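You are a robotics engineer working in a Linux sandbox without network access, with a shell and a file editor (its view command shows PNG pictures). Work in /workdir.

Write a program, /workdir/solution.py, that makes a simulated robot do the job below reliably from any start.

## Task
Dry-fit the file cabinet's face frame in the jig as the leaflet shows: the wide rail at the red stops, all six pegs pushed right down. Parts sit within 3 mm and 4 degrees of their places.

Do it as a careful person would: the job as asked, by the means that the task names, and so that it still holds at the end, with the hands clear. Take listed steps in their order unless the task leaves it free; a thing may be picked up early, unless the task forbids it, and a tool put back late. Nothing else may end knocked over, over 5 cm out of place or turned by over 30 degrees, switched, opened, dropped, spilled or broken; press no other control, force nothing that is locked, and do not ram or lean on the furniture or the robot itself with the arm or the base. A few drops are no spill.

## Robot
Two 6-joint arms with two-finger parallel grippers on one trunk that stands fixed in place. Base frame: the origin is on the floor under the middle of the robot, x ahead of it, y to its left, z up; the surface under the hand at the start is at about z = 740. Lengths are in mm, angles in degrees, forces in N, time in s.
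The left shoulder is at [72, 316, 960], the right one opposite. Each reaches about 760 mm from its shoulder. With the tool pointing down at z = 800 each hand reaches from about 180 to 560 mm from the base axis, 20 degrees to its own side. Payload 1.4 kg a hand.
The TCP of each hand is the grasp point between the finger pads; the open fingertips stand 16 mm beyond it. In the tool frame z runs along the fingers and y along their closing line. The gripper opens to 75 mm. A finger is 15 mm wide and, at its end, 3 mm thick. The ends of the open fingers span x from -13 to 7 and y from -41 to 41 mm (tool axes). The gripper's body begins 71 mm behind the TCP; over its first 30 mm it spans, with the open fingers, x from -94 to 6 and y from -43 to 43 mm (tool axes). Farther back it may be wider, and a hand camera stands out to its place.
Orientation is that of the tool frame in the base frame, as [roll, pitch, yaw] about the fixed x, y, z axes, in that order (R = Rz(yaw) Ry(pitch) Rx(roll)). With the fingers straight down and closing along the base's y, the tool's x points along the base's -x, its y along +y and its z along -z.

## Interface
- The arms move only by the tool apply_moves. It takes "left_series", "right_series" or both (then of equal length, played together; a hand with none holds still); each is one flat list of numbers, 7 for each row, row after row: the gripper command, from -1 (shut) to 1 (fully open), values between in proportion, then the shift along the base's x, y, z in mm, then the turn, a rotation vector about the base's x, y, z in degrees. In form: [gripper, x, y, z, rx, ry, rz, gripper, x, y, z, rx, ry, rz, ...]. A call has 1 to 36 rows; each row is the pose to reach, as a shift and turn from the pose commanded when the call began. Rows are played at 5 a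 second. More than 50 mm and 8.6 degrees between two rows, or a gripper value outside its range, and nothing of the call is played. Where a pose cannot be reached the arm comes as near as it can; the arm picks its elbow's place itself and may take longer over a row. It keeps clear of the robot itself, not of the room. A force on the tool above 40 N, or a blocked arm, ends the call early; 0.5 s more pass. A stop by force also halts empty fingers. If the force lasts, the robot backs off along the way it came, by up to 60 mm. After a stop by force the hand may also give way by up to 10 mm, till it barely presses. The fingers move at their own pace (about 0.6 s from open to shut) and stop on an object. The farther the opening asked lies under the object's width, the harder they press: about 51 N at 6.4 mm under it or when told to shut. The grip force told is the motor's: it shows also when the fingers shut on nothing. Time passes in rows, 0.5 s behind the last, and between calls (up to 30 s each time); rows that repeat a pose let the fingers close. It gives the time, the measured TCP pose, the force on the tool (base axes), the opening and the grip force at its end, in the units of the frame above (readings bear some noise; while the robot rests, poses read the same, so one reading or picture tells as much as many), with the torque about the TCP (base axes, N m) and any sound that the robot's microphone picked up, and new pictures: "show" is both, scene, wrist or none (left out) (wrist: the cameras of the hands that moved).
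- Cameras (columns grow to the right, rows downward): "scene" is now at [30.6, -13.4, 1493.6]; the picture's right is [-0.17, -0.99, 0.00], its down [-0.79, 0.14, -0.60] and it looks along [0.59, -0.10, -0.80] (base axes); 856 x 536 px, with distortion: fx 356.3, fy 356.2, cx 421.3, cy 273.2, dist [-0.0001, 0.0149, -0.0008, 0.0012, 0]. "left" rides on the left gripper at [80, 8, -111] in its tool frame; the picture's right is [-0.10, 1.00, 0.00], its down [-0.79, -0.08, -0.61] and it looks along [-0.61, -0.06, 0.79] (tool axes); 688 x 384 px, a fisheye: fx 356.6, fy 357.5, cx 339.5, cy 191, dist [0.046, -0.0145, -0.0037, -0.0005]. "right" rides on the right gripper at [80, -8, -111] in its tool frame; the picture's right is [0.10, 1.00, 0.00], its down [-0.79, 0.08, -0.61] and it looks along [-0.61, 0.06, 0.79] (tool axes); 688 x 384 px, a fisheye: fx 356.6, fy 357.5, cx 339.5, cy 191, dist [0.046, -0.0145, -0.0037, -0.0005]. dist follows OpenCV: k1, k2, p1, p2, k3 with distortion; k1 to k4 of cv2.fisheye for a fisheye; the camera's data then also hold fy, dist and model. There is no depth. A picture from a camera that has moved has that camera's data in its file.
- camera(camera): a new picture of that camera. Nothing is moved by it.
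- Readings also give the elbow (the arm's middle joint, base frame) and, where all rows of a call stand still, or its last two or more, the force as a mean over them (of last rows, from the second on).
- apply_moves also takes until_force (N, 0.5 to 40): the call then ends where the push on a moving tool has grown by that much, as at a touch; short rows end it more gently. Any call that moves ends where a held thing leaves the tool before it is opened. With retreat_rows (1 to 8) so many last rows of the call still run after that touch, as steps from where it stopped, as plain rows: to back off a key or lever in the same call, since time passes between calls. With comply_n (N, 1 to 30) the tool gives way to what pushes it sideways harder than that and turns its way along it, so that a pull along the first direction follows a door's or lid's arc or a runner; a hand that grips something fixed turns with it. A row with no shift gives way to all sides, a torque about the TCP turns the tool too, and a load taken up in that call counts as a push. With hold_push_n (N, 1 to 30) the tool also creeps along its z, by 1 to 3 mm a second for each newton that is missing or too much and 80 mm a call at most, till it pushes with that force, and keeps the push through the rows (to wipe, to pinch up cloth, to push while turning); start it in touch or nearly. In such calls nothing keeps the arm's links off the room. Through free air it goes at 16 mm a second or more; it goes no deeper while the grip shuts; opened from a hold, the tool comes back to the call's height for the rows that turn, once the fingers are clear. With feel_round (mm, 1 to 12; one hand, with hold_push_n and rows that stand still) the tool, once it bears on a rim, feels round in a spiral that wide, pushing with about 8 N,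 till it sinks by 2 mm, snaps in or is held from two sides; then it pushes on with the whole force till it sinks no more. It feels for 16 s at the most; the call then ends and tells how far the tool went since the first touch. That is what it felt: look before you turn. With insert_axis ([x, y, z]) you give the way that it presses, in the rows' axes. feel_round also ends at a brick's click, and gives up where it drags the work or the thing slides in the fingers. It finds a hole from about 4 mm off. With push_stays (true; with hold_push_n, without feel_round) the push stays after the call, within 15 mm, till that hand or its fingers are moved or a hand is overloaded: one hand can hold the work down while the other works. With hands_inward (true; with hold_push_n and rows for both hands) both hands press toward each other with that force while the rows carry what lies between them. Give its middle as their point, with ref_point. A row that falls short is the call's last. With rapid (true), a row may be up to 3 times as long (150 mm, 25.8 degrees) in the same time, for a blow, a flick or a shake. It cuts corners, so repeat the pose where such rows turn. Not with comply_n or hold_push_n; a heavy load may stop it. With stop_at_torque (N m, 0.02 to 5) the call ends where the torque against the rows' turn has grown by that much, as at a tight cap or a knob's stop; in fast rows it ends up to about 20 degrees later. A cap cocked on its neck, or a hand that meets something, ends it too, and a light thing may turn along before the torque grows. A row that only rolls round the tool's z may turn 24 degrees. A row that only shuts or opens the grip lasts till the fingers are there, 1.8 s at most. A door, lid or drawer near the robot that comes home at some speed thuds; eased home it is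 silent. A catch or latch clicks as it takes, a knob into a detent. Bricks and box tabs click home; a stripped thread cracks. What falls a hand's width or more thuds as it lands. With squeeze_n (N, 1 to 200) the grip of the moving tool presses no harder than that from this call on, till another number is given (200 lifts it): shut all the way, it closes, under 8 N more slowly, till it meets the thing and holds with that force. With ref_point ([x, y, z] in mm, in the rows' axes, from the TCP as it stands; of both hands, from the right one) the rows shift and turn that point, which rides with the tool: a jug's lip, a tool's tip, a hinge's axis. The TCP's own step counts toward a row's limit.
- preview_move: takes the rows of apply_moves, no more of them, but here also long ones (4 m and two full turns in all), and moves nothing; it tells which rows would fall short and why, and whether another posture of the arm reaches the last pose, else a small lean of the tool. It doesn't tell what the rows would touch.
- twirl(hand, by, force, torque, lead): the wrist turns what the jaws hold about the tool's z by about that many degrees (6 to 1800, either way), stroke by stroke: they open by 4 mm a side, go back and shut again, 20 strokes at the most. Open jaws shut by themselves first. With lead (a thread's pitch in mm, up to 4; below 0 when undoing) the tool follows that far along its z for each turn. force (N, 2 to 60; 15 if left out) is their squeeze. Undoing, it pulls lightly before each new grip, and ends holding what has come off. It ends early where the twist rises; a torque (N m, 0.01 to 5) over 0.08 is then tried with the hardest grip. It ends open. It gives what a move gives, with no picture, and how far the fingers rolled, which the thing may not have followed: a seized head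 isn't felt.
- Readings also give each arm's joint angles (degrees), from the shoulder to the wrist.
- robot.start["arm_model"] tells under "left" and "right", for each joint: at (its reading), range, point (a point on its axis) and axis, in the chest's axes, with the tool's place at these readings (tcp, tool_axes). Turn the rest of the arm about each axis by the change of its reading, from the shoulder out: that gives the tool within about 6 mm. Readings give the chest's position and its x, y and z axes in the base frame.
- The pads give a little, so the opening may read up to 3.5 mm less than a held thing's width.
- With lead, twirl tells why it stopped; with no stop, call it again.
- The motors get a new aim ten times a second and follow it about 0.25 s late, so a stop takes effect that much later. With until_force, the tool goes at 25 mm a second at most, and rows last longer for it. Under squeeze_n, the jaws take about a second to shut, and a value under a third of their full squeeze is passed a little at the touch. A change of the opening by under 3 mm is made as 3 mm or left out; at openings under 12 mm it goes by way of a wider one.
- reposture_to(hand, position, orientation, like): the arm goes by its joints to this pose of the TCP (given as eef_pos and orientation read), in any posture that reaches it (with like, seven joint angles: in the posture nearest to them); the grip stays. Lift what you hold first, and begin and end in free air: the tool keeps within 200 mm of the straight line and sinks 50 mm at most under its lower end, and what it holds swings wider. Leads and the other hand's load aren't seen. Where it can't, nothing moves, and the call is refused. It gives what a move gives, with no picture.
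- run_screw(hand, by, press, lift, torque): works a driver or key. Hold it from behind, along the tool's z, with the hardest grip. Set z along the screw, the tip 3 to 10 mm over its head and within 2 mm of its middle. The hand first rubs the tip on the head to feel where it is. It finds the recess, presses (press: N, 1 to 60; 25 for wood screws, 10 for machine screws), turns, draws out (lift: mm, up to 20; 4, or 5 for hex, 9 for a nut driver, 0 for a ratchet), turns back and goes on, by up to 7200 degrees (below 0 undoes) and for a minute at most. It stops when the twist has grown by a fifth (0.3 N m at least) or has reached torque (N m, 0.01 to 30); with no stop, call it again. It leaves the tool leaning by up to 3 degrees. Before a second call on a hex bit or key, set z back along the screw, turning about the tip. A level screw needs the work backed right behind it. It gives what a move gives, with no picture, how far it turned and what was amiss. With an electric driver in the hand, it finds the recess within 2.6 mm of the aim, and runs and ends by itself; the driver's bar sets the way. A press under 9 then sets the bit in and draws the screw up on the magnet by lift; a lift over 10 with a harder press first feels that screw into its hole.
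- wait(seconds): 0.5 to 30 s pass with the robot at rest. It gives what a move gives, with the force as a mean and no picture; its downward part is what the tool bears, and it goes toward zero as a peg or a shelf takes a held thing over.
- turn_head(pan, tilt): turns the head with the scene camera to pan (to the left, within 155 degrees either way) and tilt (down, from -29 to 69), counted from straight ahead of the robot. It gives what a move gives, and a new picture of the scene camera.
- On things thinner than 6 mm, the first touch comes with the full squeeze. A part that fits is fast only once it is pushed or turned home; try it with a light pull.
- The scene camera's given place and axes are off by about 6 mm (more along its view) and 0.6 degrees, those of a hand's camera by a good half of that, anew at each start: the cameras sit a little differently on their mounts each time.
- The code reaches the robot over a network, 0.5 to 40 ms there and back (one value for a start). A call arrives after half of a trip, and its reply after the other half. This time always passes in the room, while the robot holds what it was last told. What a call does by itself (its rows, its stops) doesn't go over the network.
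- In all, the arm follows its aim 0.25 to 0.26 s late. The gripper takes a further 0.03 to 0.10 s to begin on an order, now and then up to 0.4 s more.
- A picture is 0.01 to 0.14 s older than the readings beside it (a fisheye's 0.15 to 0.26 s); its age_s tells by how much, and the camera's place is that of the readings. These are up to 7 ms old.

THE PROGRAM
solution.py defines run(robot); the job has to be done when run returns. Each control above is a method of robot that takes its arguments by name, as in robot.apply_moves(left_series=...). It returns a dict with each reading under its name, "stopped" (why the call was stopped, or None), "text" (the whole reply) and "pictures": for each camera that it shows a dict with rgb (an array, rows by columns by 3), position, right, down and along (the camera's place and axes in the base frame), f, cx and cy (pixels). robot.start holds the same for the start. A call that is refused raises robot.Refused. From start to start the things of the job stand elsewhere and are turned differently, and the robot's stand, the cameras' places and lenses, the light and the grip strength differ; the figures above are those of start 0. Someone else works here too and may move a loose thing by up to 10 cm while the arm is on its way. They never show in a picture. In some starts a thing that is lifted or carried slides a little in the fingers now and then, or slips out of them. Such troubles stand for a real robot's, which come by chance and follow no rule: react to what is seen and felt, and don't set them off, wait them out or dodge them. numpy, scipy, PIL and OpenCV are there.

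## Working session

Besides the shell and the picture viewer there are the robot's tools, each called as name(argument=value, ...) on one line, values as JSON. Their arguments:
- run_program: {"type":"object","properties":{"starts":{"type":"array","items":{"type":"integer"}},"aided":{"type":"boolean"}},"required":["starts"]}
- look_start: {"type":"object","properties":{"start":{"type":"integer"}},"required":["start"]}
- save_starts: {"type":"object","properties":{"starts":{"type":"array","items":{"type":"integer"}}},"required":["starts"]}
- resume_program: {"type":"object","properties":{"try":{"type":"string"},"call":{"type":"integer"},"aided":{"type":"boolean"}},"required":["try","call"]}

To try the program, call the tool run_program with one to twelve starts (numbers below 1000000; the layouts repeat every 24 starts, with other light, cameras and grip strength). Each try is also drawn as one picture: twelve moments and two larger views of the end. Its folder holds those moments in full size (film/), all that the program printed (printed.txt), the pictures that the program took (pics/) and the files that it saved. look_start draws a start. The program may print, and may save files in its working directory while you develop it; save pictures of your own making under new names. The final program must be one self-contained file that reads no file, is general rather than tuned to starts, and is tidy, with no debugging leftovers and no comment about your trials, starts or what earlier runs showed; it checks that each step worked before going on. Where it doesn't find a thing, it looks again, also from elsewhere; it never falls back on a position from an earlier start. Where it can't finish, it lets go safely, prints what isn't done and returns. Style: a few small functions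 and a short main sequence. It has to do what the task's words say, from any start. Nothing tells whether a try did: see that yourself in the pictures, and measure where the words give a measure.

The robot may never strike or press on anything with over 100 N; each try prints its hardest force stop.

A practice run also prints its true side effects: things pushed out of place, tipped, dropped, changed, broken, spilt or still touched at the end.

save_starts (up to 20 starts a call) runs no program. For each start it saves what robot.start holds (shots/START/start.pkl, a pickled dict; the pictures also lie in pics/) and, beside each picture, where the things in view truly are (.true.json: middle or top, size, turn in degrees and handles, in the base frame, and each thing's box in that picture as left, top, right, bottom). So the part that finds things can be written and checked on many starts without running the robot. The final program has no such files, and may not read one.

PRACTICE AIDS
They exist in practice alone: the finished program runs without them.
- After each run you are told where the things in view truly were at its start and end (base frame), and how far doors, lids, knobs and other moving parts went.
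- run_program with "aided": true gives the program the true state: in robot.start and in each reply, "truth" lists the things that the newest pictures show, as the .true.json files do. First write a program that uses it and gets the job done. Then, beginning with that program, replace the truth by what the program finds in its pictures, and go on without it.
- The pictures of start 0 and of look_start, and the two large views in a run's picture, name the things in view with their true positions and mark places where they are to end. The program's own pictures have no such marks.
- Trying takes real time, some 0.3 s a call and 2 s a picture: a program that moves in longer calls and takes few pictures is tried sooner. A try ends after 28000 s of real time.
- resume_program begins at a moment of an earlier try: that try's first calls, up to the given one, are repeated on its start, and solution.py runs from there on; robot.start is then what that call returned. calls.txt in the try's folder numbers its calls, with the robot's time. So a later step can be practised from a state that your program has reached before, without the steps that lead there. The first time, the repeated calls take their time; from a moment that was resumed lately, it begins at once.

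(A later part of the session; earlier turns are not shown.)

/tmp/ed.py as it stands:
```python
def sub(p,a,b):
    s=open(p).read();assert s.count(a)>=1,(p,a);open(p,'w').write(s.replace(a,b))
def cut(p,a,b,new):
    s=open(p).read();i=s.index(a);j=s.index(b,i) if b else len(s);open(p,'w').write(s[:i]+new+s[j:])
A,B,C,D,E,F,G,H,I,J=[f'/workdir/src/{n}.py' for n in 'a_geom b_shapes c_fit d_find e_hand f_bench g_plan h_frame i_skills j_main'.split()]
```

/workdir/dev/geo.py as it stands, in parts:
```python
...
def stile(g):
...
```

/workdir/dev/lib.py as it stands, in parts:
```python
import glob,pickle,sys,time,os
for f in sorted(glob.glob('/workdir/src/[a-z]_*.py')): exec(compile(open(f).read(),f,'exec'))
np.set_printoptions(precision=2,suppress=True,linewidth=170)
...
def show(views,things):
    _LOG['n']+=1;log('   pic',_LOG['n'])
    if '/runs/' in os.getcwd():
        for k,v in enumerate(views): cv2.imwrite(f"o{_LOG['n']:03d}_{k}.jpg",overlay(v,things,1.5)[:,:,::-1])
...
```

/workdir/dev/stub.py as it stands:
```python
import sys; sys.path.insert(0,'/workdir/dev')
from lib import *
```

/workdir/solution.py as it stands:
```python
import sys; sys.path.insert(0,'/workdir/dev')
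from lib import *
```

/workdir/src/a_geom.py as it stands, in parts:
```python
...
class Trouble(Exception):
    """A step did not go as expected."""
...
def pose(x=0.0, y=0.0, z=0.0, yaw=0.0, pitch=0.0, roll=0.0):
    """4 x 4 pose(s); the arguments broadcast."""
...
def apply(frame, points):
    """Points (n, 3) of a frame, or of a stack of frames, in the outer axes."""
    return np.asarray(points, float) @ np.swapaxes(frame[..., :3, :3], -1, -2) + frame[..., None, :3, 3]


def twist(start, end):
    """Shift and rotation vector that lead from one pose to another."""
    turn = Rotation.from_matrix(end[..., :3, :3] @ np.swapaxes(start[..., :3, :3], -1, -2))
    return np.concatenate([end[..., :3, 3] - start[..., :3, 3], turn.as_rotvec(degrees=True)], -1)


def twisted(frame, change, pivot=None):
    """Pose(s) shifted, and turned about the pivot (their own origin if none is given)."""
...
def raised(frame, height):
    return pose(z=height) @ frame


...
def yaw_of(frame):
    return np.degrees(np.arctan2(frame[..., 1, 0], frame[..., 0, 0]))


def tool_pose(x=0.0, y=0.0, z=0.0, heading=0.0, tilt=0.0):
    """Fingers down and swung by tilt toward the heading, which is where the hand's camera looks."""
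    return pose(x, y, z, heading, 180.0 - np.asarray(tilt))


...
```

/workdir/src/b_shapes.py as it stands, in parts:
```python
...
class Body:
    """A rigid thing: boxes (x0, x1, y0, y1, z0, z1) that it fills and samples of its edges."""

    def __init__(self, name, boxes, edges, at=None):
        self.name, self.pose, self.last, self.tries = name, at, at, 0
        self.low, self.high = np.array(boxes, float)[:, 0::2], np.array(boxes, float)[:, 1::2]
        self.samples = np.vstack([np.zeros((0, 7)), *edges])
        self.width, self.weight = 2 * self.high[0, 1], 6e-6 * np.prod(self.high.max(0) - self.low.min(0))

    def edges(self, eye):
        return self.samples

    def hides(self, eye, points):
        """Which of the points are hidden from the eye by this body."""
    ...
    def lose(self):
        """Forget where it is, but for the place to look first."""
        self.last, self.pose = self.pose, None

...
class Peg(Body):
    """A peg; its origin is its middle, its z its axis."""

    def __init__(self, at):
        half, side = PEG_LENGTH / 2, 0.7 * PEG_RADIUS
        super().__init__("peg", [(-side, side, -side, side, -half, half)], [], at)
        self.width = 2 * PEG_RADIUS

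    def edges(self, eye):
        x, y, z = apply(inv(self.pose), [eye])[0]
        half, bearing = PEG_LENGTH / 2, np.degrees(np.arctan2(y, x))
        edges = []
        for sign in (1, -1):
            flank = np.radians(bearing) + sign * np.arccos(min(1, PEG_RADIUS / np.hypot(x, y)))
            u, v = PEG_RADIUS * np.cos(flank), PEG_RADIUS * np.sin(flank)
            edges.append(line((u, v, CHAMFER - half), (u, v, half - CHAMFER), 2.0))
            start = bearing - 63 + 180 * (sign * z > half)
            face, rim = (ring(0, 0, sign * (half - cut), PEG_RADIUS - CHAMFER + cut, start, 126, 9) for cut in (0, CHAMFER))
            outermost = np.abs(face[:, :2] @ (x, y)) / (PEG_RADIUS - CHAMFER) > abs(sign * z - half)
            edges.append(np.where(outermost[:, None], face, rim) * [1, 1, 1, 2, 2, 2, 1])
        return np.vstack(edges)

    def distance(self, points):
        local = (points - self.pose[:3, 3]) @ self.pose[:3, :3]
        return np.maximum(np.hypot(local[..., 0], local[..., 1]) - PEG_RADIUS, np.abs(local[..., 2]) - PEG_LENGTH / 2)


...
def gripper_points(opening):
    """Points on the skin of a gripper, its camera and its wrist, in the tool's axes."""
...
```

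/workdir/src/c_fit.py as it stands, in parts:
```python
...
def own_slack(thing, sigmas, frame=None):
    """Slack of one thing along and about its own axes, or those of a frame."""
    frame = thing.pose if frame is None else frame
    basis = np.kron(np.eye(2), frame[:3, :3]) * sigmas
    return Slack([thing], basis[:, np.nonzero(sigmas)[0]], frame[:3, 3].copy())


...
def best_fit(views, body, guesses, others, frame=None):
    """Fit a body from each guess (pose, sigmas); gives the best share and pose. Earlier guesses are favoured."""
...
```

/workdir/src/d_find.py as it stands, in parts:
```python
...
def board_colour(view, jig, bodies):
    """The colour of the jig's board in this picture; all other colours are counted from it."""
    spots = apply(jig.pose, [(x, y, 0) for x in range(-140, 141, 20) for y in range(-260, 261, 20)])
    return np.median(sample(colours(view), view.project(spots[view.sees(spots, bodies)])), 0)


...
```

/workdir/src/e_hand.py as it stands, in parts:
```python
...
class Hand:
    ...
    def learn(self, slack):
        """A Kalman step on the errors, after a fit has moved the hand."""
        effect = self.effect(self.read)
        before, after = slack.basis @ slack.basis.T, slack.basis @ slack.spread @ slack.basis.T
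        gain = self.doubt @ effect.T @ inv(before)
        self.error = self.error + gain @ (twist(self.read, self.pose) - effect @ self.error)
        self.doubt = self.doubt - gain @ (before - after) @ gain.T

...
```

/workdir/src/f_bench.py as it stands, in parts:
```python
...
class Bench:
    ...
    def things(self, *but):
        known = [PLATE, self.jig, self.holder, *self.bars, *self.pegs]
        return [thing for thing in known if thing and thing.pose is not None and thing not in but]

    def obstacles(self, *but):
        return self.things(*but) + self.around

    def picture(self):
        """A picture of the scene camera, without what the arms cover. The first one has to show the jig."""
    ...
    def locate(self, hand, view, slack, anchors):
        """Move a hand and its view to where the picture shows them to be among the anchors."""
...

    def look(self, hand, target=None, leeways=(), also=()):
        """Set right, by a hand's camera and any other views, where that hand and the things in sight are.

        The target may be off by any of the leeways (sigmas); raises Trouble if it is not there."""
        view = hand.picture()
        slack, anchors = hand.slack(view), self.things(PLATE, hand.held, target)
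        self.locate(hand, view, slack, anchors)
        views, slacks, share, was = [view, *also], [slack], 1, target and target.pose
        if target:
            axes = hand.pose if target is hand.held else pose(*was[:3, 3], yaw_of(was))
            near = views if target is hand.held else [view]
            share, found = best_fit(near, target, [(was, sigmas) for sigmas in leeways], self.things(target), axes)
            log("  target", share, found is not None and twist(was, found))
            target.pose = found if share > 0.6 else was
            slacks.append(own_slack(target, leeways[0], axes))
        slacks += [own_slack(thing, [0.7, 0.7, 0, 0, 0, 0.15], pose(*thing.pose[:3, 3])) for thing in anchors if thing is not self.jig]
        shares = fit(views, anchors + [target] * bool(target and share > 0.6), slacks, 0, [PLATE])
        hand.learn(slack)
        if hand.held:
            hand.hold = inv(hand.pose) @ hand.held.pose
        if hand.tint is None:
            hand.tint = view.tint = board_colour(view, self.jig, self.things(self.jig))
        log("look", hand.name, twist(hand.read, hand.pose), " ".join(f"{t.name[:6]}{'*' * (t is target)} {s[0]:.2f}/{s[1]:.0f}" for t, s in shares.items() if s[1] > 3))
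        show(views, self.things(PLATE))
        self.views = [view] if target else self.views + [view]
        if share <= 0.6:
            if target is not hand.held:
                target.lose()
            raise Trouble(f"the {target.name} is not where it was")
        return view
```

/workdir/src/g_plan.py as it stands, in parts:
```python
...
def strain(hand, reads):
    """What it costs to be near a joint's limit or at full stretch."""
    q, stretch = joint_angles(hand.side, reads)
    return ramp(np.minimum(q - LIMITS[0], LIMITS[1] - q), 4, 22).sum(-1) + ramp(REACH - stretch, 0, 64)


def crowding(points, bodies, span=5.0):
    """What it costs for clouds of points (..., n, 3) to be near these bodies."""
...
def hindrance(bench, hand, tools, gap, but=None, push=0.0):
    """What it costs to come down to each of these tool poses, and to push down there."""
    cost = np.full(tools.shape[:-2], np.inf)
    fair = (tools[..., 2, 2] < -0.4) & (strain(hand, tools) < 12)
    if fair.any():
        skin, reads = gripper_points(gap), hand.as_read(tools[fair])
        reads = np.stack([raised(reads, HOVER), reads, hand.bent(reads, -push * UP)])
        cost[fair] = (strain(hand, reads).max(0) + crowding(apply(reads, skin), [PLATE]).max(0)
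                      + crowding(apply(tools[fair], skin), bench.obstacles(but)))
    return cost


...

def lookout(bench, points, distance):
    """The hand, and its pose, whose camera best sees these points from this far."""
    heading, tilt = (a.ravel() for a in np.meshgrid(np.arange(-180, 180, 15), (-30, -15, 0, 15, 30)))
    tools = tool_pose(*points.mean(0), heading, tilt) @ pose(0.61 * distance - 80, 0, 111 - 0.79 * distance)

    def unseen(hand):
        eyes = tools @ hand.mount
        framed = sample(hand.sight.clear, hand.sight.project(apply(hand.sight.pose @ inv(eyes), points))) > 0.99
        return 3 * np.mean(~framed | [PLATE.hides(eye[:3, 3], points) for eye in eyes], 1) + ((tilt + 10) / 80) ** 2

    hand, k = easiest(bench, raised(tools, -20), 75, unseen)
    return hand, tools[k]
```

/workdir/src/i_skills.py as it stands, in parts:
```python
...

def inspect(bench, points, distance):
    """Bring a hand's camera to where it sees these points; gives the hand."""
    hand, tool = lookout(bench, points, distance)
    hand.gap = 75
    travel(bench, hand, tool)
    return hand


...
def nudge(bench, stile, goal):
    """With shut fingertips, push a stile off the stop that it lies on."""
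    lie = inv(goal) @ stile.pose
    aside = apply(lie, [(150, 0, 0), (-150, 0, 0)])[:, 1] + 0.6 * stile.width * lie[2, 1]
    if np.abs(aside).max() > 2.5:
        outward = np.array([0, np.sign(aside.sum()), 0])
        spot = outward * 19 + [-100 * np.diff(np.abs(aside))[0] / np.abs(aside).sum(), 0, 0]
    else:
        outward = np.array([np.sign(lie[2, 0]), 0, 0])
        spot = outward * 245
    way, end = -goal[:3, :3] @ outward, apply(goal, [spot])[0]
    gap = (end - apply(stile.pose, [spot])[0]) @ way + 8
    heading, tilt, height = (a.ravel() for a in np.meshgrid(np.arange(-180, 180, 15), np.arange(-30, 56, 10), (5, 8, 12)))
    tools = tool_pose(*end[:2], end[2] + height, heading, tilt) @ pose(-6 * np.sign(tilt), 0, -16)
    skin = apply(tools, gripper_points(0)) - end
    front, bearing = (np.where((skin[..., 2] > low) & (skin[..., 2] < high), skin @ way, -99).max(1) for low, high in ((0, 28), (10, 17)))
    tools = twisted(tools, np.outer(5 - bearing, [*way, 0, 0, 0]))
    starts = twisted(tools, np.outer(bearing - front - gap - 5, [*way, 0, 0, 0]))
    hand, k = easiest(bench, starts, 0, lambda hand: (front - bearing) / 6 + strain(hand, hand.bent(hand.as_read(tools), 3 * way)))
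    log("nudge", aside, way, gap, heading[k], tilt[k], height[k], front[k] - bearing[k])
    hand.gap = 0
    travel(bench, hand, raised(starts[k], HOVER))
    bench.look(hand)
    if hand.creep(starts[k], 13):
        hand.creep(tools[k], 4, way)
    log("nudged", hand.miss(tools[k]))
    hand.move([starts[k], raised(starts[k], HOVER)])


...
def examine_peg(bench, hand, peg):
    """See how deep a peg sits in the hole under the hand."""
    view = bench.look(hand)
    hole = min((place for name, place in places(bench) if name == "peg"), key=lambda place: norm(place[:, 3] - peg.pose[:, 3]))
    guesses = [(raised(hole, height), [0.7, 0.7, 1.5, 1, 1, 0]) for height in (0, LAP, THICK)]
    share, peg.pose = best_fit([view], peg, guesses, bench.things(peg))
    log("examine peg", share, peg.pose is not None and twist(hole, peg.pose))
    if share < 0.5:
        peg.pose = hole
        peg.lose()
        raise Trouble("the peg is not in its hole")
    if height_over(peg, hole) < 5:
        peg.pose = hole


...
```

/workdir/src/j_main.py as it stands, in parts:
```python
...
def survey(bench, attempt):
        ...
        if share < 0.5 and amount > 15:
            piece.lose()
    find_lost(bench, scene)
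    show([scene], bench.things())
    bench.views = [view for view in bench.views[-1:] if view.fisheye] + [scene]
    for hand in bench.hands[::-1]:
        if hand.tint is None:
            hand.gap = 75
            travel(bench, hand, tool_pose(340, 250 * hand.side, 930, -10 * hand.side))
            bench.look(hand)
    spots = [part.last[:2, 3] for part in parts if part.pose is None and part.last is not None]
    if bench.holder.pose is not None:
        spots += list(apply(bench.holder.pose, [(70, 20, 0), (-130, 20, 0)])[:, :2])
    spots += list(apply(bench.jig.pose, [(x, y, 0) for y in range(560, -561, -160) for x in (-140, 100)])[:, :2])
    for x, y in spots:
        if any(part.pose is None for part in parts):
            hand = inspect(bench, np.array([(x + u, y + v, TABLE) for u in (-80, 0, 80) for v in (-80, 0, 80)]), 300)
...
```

```bash
cd /workdir; for s in 3 5; do echo == $s; grep -v -E "^(l|r) [0-9]+ lag|^route|peg\?|anchors|in sight" runs/020_start$s/log.txt | cut -c1-190 | grep -B6 -A0 "peg is not where"; done; grep "^survey" runs/020_start3/log.txt | cut -c140-400;  grep "^survey" runs/020_start5/log.txt | cut -c140-400
```

```text
== 3
TRUTH [255.0, 64.0, 772.0] 169.0 0 [752.0, 792.0] est [255.79 48.48 772.5 ] 148.68 jig [381.63 -45.31]
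TODO 2 call 503
plan peg [255.79 48.48 772.5 ] 0.82 1 place 1 2 0.02 0.8 to [562.52 -258.22 772.5 ] tool [-0.26 0.23 -0.94] [0.17 -0.3 -0.94]
 target 0.59 [-0.63 0.58 -0.02 0. 0. 0. ]
look right [-5.12 -6.72 0.28 3.89 -2.35 1.46] jig 0.80/113 stile 0.80/87 stile 0.78/13 wide r 0.96/56 narrow 0.93/15 narrow 0.89/20 peg 0.79/13 peg 1.00/11 peg 1.00/10
 pic 61
TROUBLE the peg is not where it was call 508
--
survey [array([201., -45., 752.]), array([562., -45., 752.]), array([382., 163., 752.]), array([382., -259., 752.]), array([382., -146., 752.]), array([201., -145., 772.]), array([201., -259
TODO 2 call 516
plan peg [255.24 49.13 772.58] 0.83 1 place 1 2 0.02 0.81 to [562.7 -258.28 772.5 ] tool [-0.26 0.22 -0.94] [0.17 -0.3 -0.94]
 target 0.56 [-0.97 0.14 -0.04 0. 0. 0. ]
look right [-5.04 -6.51 -0.01 3.89 -2.3 1.43] jig 0.73/119 stile 0.88/86 stile 0.94/13 wide r 0.94/53 narrow 0.88/16 narrow 0.86/21 peg 0.87/13 peg 0.90/11 peg 1.00/10
 pic 64
TROUBLE the peg is not where it was call 521
--
TRUTH [296.0, 81.0, 772.0] -29.0 0 [752.0, 792.0] est [297.14 63.52 772.5 ] 15.01 jig [381.63 -45.31]
TODO 2 call 552
plan peg [297.14 63.52 772.5 ] 0.83 1 place 1 2 0.02 0.81 to [562.61 -258.2 772.5 ] tool [-0.24 0.24 -0.94] [0.17 -0.3 -0.94]
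 target 0.59 [-1.49 2.15 -0.02 0. 0. 0. ]
look right [-4.85 -7.56 0.27 3.79 -2.45 1.46] jig 0.75/97 stile 0.90/70 stile 0.92/14 wide r 0.91/56 narrow 0.92/12 narrow 0.94/22 peg 0.87/12 peg 1.00/22 peg 1.00/11
 pic 69
TROUBLE the peg is not where it was call 558
--
survey [array([201., -45., 752.]), array([562., -45., 752.]), array([381., 163., 752.]), array([382., -259., 752.]), array([383., -146., 752.]), array([201., -146., 772.]), array([201., -259
TODO 2 call 566
plan peg [295.61 65.61 772.5 ] 0.83 1 place 1 2 0.02 0.81 to [562.65 -258.2 772.5 ] tool [-0.22 0.26 -0.94] [0.17 -0.3 -0.94]
 target 0.55 [-0.88 0.52 -0.04 0. 0. 0. ]
look right [-5.29 -7.66 1.1 3.75 -2.47 1.61] jig 0.85/107 stile 0.94/78 stile 1.00/21 wide r 0.89/58 narrow 0.90/13 narrow 0.88/18 peg 1.00/13 peg 1.00/10 peg 1.00/23 peg 1.00/11
 pic 72
TROUBLE the peg is not where it was call 572
--
examine peg 1.0 [0.59 0.1 9.15 -0.1 0.33 -0. ]
TODO 1 call 680
plan peg [564.4 -145.35 781.65] 1.43 1 place 0 1 0.06 1.38 to [563.81 -145.45 772.5 ] tool [0.46 0.17 -0.87] [0.38 0.32 -0.87]
 target 0.59 [0.97 0.3 0.08 -0. -0. 0.04]
look right [-0.25 -12.23 6.41 1.01 -3.95 2.06] jig 0.49/51 stile 0.95/83 wide r 0.89/19 narrow 1.00/4 narrow 0.72/25 peg 0.95/14 peg 1.00/11
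 pic 84
TROUBLE the peg is not where it was call 684
== 5
examine peg 0.88 [-0.25 0.16 -0.11 -0.1 -0.15 -0. ]
TODO 2 call 519
plan peg [175.51 451.72 760.09] 1.18 0 place 2 2 0.0 1.18 to [256.91 11.63 772.5 ] tool [0. 0. -1.] [-0. -0. -1.]
 target 0 False
look left [1.66 2.66 -0.91 1.08 -2.85 2.63] holder 1.00/66
 pic 72
TROUBLE the peg is not where it was call 524
--
survey [array([563., -82., 752.]), array([202., -82., 752.]), array([382., 125., 752.]), array([383., -296., 752.]), array([383., -183., 752.]), array([201., 125., 772.]), array([241., 470.,
TODO 2 call 538
plan peg [176.07 451.81 760.32] 1.2 0 place 2 2 0.0 1.2 to [256.91 11.63 772.5 ] tool [0. 0. -1.] [-0. -0. -1.]
 target 0 False
look left [1.46 2.79 -1. 1.05 -2.83 2.56] holder 1.00/66
 pic 77
TROUBLE the peg is not where it was call 541
--
survey [array([563., -82., 752.]), array([202., -81., 752.]), array([382., 125., 752.]), array([383., -295., 752.]), array([383., -183., 752.]), array([201., 125., 772.]), array([241., 470.,
TODO 2 call 556
plan peg [176.17 451.98 760.29] 1.2 0 place 2 2 0.0 1.2 to [256.91 11.63 772.5 ] tool [0. 0. -1.] [-0. -0. -1.]
 target 0 False
look left [1.49 2.82 -0.85 1.03 -2.86 2.55] holder 1.00/66
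 pic 82
TROUBLE the peg is not where it was call 559
43.]), array([371., 439., 766.]), array([412., 439., 766.]), array([286., 439., 766.]), array([326., 498., 760.]), array([328., 438., 766.]), array([454., 439., 766.]), array([349., 438., 740.])]
43.]), array([371., 439., 766.]), array([412., 439., 766.]), array([286., 439., 766.]), array([326., 498., 760.]), array([328., 438., 766.]), array([454., 439., 766.]), array([348., 438., 740.])]
2.]), array([201., -145., 772.]), array([201., -259., 772.]), array([255., 49., 773.]), array([326., 497., 760.]), array([201., 162., 772.]), array([562., 163., 772.]), array([349., 439., 740.])]
2.]), array([201., -145., 772.]), array([201., -259., 772.]), array([255., 49., 773.]), array([326., 497., 760.]), array([201., 162., 772.]), array([562., 163., 772.]), array([349., 439., 740.])]
2.]), array([201., -146., 772.]), array([201., -259., 772.]), array([255., 49., 773.]), array([296., 66., 773.]), array([200., 162., 772.]), array([562., 163., 772.]), array([349., 439., 740.])]
2.]), array([201., -146., 772.]), array([201., -259., 772.]), array([255., 48., 773.]), array([295., 65., 772.]), array([200., 162., 772.]), array([562., 163., 772.]), array([349., 439., 740.])]
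2.]), array([201., -146., 772.]), array([201., -260., 772.]), array([562., -146., 773.]), array([564., -258., 772.]), array([200., 162., 772.]), array([562., 163., 772.]), array([349., 439., 740.])]
44.]), array([371., 402., 766.]), array([240., 470., 760.]), array([413., 402., 766.]), array([456., 403., 766.]), array([329., 402., 766.]), array([176., 452., 760.]), array([351., 401., 740.])]
44.]), array([372., 402., 766.]), array([240., 470., 760.]), array([413., 402., 766.]), array([456., 403., 766.]), array([329., 402., 766.]), array([176., 452., 760.]), array([350., 401., 740.])]
4.]), array([372., 402., 766.]), array([240., 470., 760.]), array([413., 402., 766.]), array([456., 403., 766.]), array([329., 402., 766.]), array([176., 452., 760.]), array([350., 400., 740.])]
2.]), array([201., 125., 772.]), array([241., 470., 760.]), array([563., 125., 772.]), array([202., -296., 772.]), array([202., -183., 772.]), array([176., 452., 760.]), array([351., 402., 740.])]
2.]), array([201., 125., 772.]), array([241., 470., 760.]), array([563., 125., 772.]), array([202., -296., 772.]), array([202., -183., 772.]), array([176., 452., 760.]), array([351., 402., 740.])]
2.]), array([201., 125., 772.]), array([241., 470., 760.]), array([563., 125., 772.]), array([202., -296., 772.]), array([202., -183., 772.]), array([176., 452., 760.]), array([351., 402., 740.])]
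2.]), array([201., 126., 772.]), array([563., -295., 772.]), array([563., 126., 772.]), array([202., -296., 772.]), array([202., -183., 772.]), array([564., -182., 772.]), array([350., 403., 740.])]
```

```bash
cd /workdir; cat /tmp/m.py; python /tmp/m.py 2 900 runs/020_start3/o061_0.jpg runs/020_start3/o084_0.jpg runs/020_start5/o072_0.jpg runs/020_start5/o082_0.jpg; grep -v -E "^(l|r) [0-9]+ lag|^route|peg\?|anchors|in sight" runs/020_start5/log.txt | cut -c1-190 | tail -50
```

```text
import sys,cv2,numpy as np
# montage: m.py cols width files...
cols=int(sys.argv[1]);w=int(sys.argv[2]);ims=[cv2.imread(f) for f in sys.argv[3:]]
h=int(w*384/688);ims=[cv2.resize(i,(w,h),interpolation=cv2.INTER_AREA) for i in ims]
while len(ims)%cols: ims.append(ims[0]*0)
cv2.imwrite('/workdir/v/a.png',np.vstack([np.hstack(ims[i:i+cols]) for i in range(0,len(ims),cols)]))
look right [3.91 -4.41 -6.38 -2.19 -2.06 0.17] jig 0.91/119 stile 1.00/13 stile 0.96/68 wide r 0.93/57 narrow 0.83/15 narrow 0.89/26 peg 1.00/10 peg 1.00/11 peg 1.00/13 peg* 0.87/26
 pic 89
gripped [0.36 0.25 0.01 -0.05 0.03 0.04] 10.5
 target 0.98 [-0.2 -0.4 -0.43 0.47 -0.12 0. ]
look right [-1.06 -0.21 -3.57 -2.21 0.21 0.27] jig 0.86/81 stile 1.00/22 narrow 0.87/64 narrow 0.80/24 peg* 0.98/15
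 pic 90
tip [4.2 0.31 2.09 0.92] [-2.63 0.96 -0. ]
 over [-0.56 0.62 0.14 0.02 0.42 0.13]
 push [2.34 1.49 -15.83 0.59 -0.79 0.14]
 pull [5.43 -1.95 -9.57 0.3 -1.73 -0.25]
 up [2.93 0.36 -6.07 1.52 -1.06 -0.2 ]
 in [2.54 0.53 1.89 1.15 -0.92 -0. ]
 home [1.92 1.93 2.66 1.34 -0.68 0.06]
TRUTH [562.0, -294.0, 772.0] 102.0 0 [752.0, 792.0] est [564.17 -295.24 772.5 ] 0.03 jig [382.54 -82.44]
look right [-0.16 -1.11 -3.86 -2.33 0.22 0.22] jig 0.79/96 stile 0.83/30 stile 1.00/5 narrow 0.85/65 narrow 0.84/23 peg 1.00/14
 pic 91
examine peg 1.0 [-0.24 -0.19 0.43 0.11 -0.13 -0. ]
TODO 1 call 629
plan peg [176.59 451.91 760.19] 1.4 0 place 1 1 0.0 1.4 to [256.91 11.63 772.5 ] tool [0. 0. -1.] [-0. -0. -1.]
 target 1.0 [0.95 0.73 0.03 0. 0. 0. ]
look left [1.8 2.63 -0.96 1.11 -2.84 2.57] jig 0.96/38 holder 0.94/43 stile 0.85/10 wide r 0.93/5 peg* 1.00/16
 pic 92
gripped [0.2 -0.35 0.87 0.15 -0.01 0.06] 10.5
 target 0.86 [0.04 0.46 0.42 1.01 -0.39 0.01]
look left [-5.86 -4.87 -4.32 -1.51 -0.9 2.46] jig 0.80/71 stile 0.78/4 stile 0.89/31 wide r 1.00/6 narrow 1.00/18 narrow 0.99/37 peg* 0.86/17
 pic 93
lowered [1.24 -2.01 2.02 -0.55 -0.59 -0. ]
TRUTH [255.0, 16.0, 772.0] -144.0 0 [752.0, 792.0] est [256.91 11.63 772.5 ] 148.55 jig [382.54 -82.44]
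TODO 1 call 654
plan peg [256.91 11.63 772.5 ] 0.8 1 place 0 1 0.02 0.78 to [563.92 -182.29 772.5 ] tool [-0.21 0.27 -0.94] [0.06 0.34 -0.94]
 target 0.61 [-1.16 2.31 -0.03 0. 0. 0. ]
look right [2.96 -4.44 -7.77 -2.34 -1.81 0.16] jig 0.81/119 stile 0.95/24 stile 0.93/65 wide r 0.95/60 narrow 0.87/5 narrow 0.90/16 peg 1.00/10 peg 0.79/4 peg* 0.60/23
 pic 94
gripped [0.99 0.62 0.38 -0.17 -0.49 0.08] 10.5
 target 0.94 [-0.59 -2.47 -1.3 0.61 -0.05 0.01]
look right [-0.52 0.78 -5.04 -2.37 0.02 0.22] jig 0.75/22 stile 1.00/17 stile 1.00/4 narrow 0.95/26 narrow 0.91/54 peg* 0.94/11
 pic 95
tip [3.16 0.32 1.61 0.93] [-2.76 0.49 -0. ]
 over [-0.83 -0.08 -0.29 -0.06 0.54 -0. ]
 push [2.21 0.17 -15.67 0.82 -0.75 0.13]
 pull [4.43 -0.89 -9.6 0.56 -1.38 -0.03]
 up [2.28 0.44 -1.92 1.75 -0.71 0.09]
 in [0.25 0.92 0.59 1.68 -0.51 0.07]
 home [0.97 1.83 2.72 1.49 -0.48 0.17]
TRUTH [563.0, -180.0, 772.0] 165.0 0 [752.0, 792.0] est [563.92 -182.29 772.5 ] -0.01 jig [382.54 -82.44]
look right [-0.35 -0.43 -5.03 -2.43 -0.05 0.15] jig 0.87/40 stile 0.86/34 stile 0.93/9 narrow 0.92/35 narrow 0.85/61 peg 0.93/6 peg 0.94/12
 pic 96
examine peg 0.95 [0.15 -0.15 0.22 0.09 0.1 -0. ]
 pic 97
survey [array([563., -81., 752.]), array([202., -81., 752.]), array([382., 126., 752.]), array([382., -296., 752.]), array([383., -182., 752.]), array([201., 126., 772.]), array([563., -295.
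```

View /workdir/v/a.png

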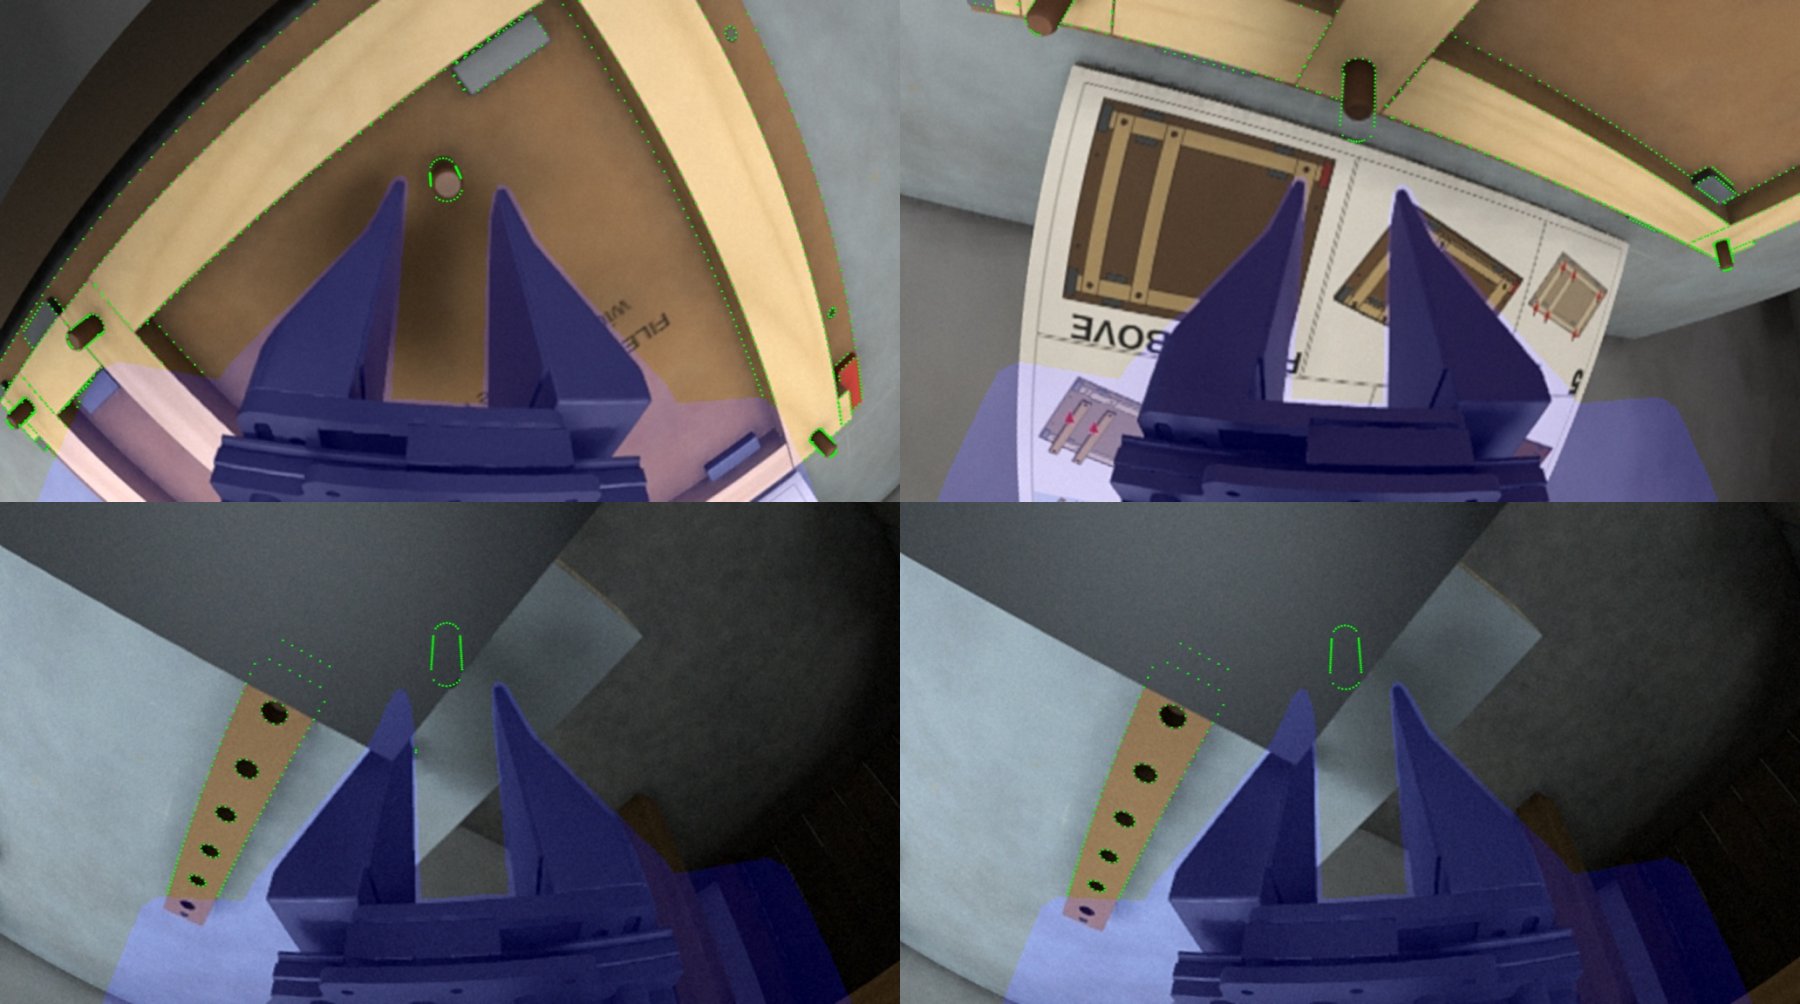

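```bash
cd /workdir; grep -v -E "^(l|r) [0-9]+ lag|^route|peg\?|anchors|in sight" runs/020_start3/log.txt | cut -c1-190 | tail -42 | head -24; python - <<'E'
import cv2
im=cv2.imread('/workdir/runs/020_start3/o083_0.jpg');cv2.imwrite('/workdir/v/a.png',im)
E
```

```text
tip [3.83 0.26 1.9 0.89] [-2.42 -1.41 0. ]
 over [-0.85 0.54 -0.29 -0.18 0.3 0.08]
 push [2.73 -0.04 -9.94 -0.33 -0.81 0.01]
 pull [3.84 2.4 -9.94 -0.03 -0.98 0.24]
 up [2.22 -0.14 -2.81 -0.9 -0.97 0.04]
 in [0.51 -1.12 -0.82 -1. -0.6 -0. ]
 home [1.43 -2.25 0.85 -0.91 -0.76 -0.13]
TRUTH [562.0, -244.0, 772.0] 141.0 0 [752.0, 792.0] est [562.83 -258.21 772.5 ] 0.15 jig [381.63 -45.31]
look right [-2.7 -9.4 1.6 1.76 -3.32 1.69] jig 0.78/137 stile 0.96/14 stile 0.82/46 narrow 0.93/75 narrow 0.36/4 peg 1.00/9 peg 1.00/12
 pic 80
examine peg 1.0 [-0.17 -0.02 0.19 -0.01 -0.12 -0. ]
TODO 1 call 648
plan peg [254.84 48.66 772.55] 1.41 1 place 0 1 0.04 1.36 to [564.06 -145.97 772.5 ] tool [-0.32 0.38 -0.87] [0.32 -0.38 -0.87]
 target 0.66 [0.49 0.4 0.01 0. 0. 0. ]
look right [-5.92 -8.34 2.07 3.98 -2.77 1.48] jig 0.82/111 stile 0.85/54 stile 0.81/20 wide r 0.93/63 narrow 1.00/5 narrow 0.83/6 peg 1.00/10 peg* 0.66/20
 pic 81
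gripped [0.25 0.9 2.08 0.21 -0.03 0.12] 10.5
 target 1.0 [0.15 0.06 -0.08 -1. -0.85 -0. ]
look right [-5.41 -6.71 -0.72 2.31 -2.32 1.85] jig 0.73/111 stile 0.93/18 stile 0.88/59 narrow 0.96/75 narrow 0.88/21 peg 0.86/8 peg 0.71/14 peg* 1.00/10
 pic 82
tip [0.04 5.17 0.99 3.66] [-2.14 -1.8 -0. ]
 over [0.8 0.16 1.24 0.05 0.03 0. ]
 push [3.64 -1.24 -9.71 -0.2 -1.33 -0.33]
 pull [3.78 2.2 -9.83 0.02 -1.71 0.42]
```

View /workdir/v/a.png

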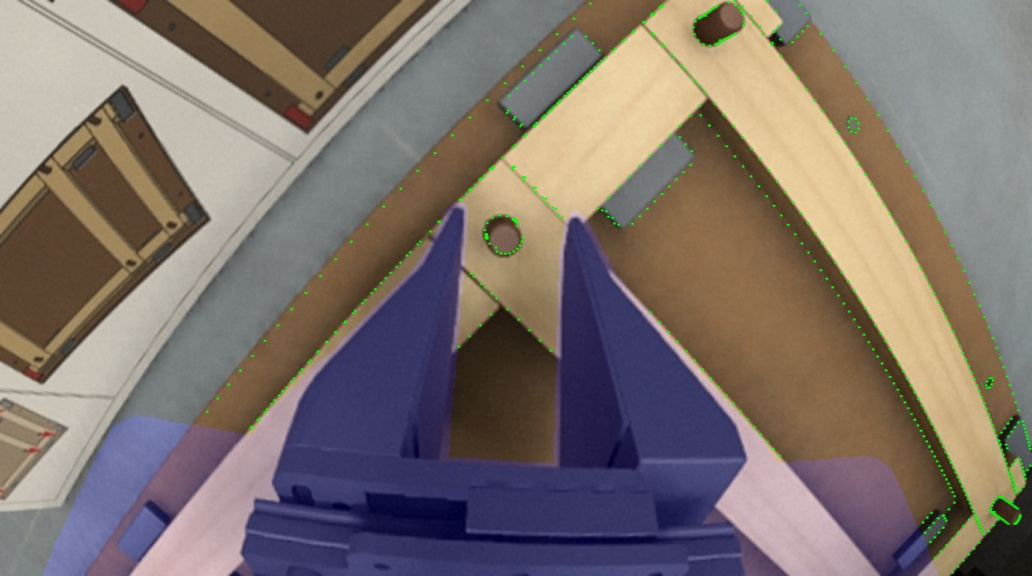

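```bash
cd /workdir; cat > /tmp/e1.py <<'E'
exec(open('/tmp/ed.py').read())
sub(I,'''    skin = apply(tools, gripper_points(0)) - end
    front, bearing = (np.where((skin[..., 2] > low) & (skin[..., 2] < high), skin @ way, -99).max(1) for low, high in ((0, 28), (10, 17)))
    tools = twisted(tools, np.outer(5 - bearing, [*way, 0, 0, 0]))
    starts = twisted(tools, np.outer(bearing - front - gap - 5, [*way, 0, 0, 0]))
''','''    points = gripper_points(0)
    skin = apply(tools, points) - end
    front = np.where(skin[..., 2] < 28, skin @ way, -99).max(1)
    bearing = np.where((np.abs(skin[..., 2] - 13.5) < 3.5) & (points[:, 2] > -5), skin @ way, -99).max(1)
    starts = twisted(tools, np.outer(-front - gap, [*way, 0, 0, 0]))
    tools = twisted(tools, np.outer(3 * min(stile.tries, 4) - bearing, [*way, 0, 0, 0]))
''')
sub(B,'''    """A rigid thing: boxes (x0, x1, y0, y1, z0, z1) that it fills and samples of its edges."""

''','''    """A rigid thing: boxes (x0, x1, y0, y1, z0, z1) that it fills and samples of its edges."""

    enough = 0.6  # the share of its edges that a picture has to show

''')
sub(B,'''    """A peg; its origin is its middle, its z its axis."""

''','''    """A peg; its origin is its middle, its z its axis."""

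    enough = 0.42

''')
cut(F,'    def look(self','','''    def look(self, hand, target=None, leeways=(), also=()):
        """Set right, by a hand's camera and any other views, where that hand and the things in sight are.

        The target may be off by any of the leeways (sigmas); raises Trouble if it is not there."""
        view = hand.picture()
        slack, bodies = hand.slack(view), self.things(PLATE, hand.held, target)
        self.locate(hand, view, slack, bodies)
        views, missing = [view, *also], False
        slacks = [slack] + [own_slack(thing, [0.7, 0.7, 0, 0, 0, 0.15], pose(*thing.pose[:3, 3])) for thing in bodies if thing is not self.jig]
        if target:
            was, held = target.pose, target is hand.held
            axes = hand.pose if held else pose(*was[:3, 3], yaw_of(was))
            share, found = best_fit(views if held else [view], target, [(was, sigmas) for sigmas in leeways], self.things(target), axes)
            log("  target", share, found is not None and twist(was, found))
            missing = share < target.enough
            target.pose = was if missing else found
            if not missing:
                bodies.append(target)
                slacks.append(own_slack(target, leeways[0], axes))
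        shares = fit(views, bodies, slacks, 0, [PLATE])
        hand.learn(slack)
        if hand.held:
            hand.hold = inv(hand.pose) @ hand.held.pose
        if hand.tint is None:
            hand.tint = view.tint = board_colour(view, self.jig, self.things(self.jig))
        log("look", hand.name, twist(hand.read, hand.pose), " ".join(f"{t.name[:6]}{'*' * (t is target)} {s[0]:.2f}/{s[1]:.0f}" for t, s in shares.items() if s[1] > 3))
        show(views, self.things(PLATE))
        self.views = [view] if target else self.views + [view]
        if missing:
            if target is not hand.held:
                target.lose()
            raise Trouble(f"the {target.name} is not where it was")
        return view
''')
sub(G,'''    """What it costs to come down to each of these tool poses, and to push down there."""''','''    """What it costs to see each of these tool poses from above, to come down to it, and to push down there."""''')
sub(G,'''        cost[fair] = (strain(hand, reads).max(0) + crowding(apply(reads, skin), [PLATE]).max(0)
                      + crowding(apply(tools[fair], skin), bench.obstacles(but)))
''','''        hidden = PLATE.hides((raised(tools[fair], HOVER) @ hand.mount)[:, :3, 3], tools[fair][:, :3, 3] - [12, 0, 20])
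        cost[fair] = (strain(hand, reads).max(0) + crowding(apply(reads, skin), [PLATE]).max(0)
                      + crowding(apply(tools[fair], skin), bench.obstacles(but)) + 2 * hidden)
''')
sub(G,'''def lookout(bench, points, distance):
    """The hand, and its pose, whose camera best sees these points from this far."""
    heading, tilt = (a.ravel() for a in np.meshgrid(np.arange(-180, 180, 15), (-30, -15, 0, 15, 30)))''','''def lookout(bench, points, distance, least_tilt):
    """The hand, and its pose, whose camera best sees these points from this far."""
    heading, tilt = (a.ravel() for a in np.meshgrid(np.arange(-180, 180, 15), np.arange(least_tilt, 31, 15)))''')
sub(I,'''def inspect(bench, points, distance):''','''def inspect(bench, points, distance, least_tilt=-30):''')
sub(I,'lookout(bench, points, distance)','lookout(bench, points, distance, least_tilt)')
sub(I,'''    """See how deep a peg sits in the hole under the hand."""
    view = bench.look(hand)
''','''    """See how deep a peg sits in the hole under the hand; that takes a view from the side."""
    sight = (hand.pose @ hand.mount - peg.pose)[:3, 3]
    if sight[2] > 0.93 * norm(sight):
        hand = inspect(bench, apply(peg.pose, peg.skin()), 220, 0)
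    view = bench.look(hand)
''')
E
python /tmp/e1.py; grep -n "mount" src/*.py | cut -c1-160
```

```text
src/c_fit.py:201:        share, amount = fit(views, [body], [own_slack(body, sigmas, frame)], 2, others)[body]
src/c_fit.py:202:        if share > best[0] + 0.02 and amount > 3:
src/d_find.py:176:        share, amount = fit(views, [peg], [own_slack(peg, [2.5, 2.5, 0.5, 0, 0, 8], pose(*peg.pose[:3, 3]))], 1, known + found)[peg]
src/d_find.py:177:        log("  peg?", peg.pose[:3, 3], peg.pose[2, 2], score[best], share, amount)
src/d_find.py:178:        if share > 0.6 and amount > 4:
src/e_hand.py:16:        self.mount = self.sight = self.held = self.hold = self.read = None
src/e_hand.py:72:        if self.mount is None:
src/e_hand.py:76:            self.mount, self.sight = inv(fingers.pose) @ view.pose, view
src/e_hand.py:77:        view.pose, view.tint = self.pose @ self.mount, self.tint
src/f_bench.py:39:        shares, amounts = np.transpose(list(fit([view], anchors, [slack], 3 if unsure else 1, self.things(*anchors)).values()))
src/f_bench.py:40:        log("  anchors", shares @ amounts / (amounts.sum() + 1e-9), amounts.sum())
src/f_bench.py:41:        if amounts.sum() > 30 and shares @ amounts < 0.45 * amounts.sum():
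src/g_plan.py:43:        hidden = PLATE.hides((raised(tools[fair], HOVER) @ hand.mount)[:, :3, 3], tools[fair][:, :3, 3] - [12, 0, 20])
src/g_plan.py:157:        eyes = tools @ hand.mount
src/i_skills.py:208:    sight = (hand.pose @ hand.mount - peg.pose)[:3, 3]
src/j_main.py:31:        share, amount = agreement([scene], [piece], bench.things(piece))[piece]
src/j_main.py:32:        log("  in sight", piece.name, share, amount)
src/j_main.py:33:        if share < 0.5 and amount > 15:
```

```bash
cd /workdir; cat > dev/build.py <<'E'
import glob,re,ast
s=''.join(open(f).read() for f in sorted(glob.glob('/workdir/src/[a-z]_*.py')))
s='\n'.join(l for l in s.split('\n') if not re.match(r'\s*(log|show|snap|tcmp)\(|\s*robot = Spy',l))
s=s.replace('shares = fit(views, bodies','fit(views, bodies')
t=ast.parse(s)
# unused locals / globals
names=[n for n in ast.walk(t) if isinstance(n,ast.Name)]
for f in ast.walk(t):
    if isinstance(f,ast.FunctionDef):
        st={n.id for n in ast.walk(f) if isinstance(n,ast.Name) and isinstance(n.ctx,ast.Store)}|{a.arg for a in f.args.args}
        ld={n.id for n in ast.walk(f) if isinstance(n,ast.Name) and isinstance(n.ctx,ast.Load)}
        if st-ld-{'_','self'}: print('unused in',f.name,st-ld-{'_','self'})
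        if len(re.findall(r'\b'+f.name+r'\b',s))<2 and not f.name.startswith('__'): print('unused def',f.name)
for n in t.body:
    if isinstance(n,ast.Assign):
        for m in ast.walk(n.targets[0]):
            if isinstance(m,ast.Name) and len(re.findall(r'\b'+m.id+r'\b',s))<2: print('unused global',m.id)
open('/workdir/dev/final.py','w').write(s);print(len(s.split('\n')),'lines; longest',max(map(len,s.split('\n'))))
E
python - <<'E'
exec(open('/tmp/ed.py').read())
sub(J,"tool_pose(340, 250 * hand.side, 930, -10 * hand.side)","tool_pose(340, (250 - 50 * (attempt % 3)) * hand.side, 930, -10 * hand.side)")
E
python dev/build.py; cp dev/stub.py solution.py
```

```text
unused def run
unused in edges {'eye'}
1414 lines; longest 143
```

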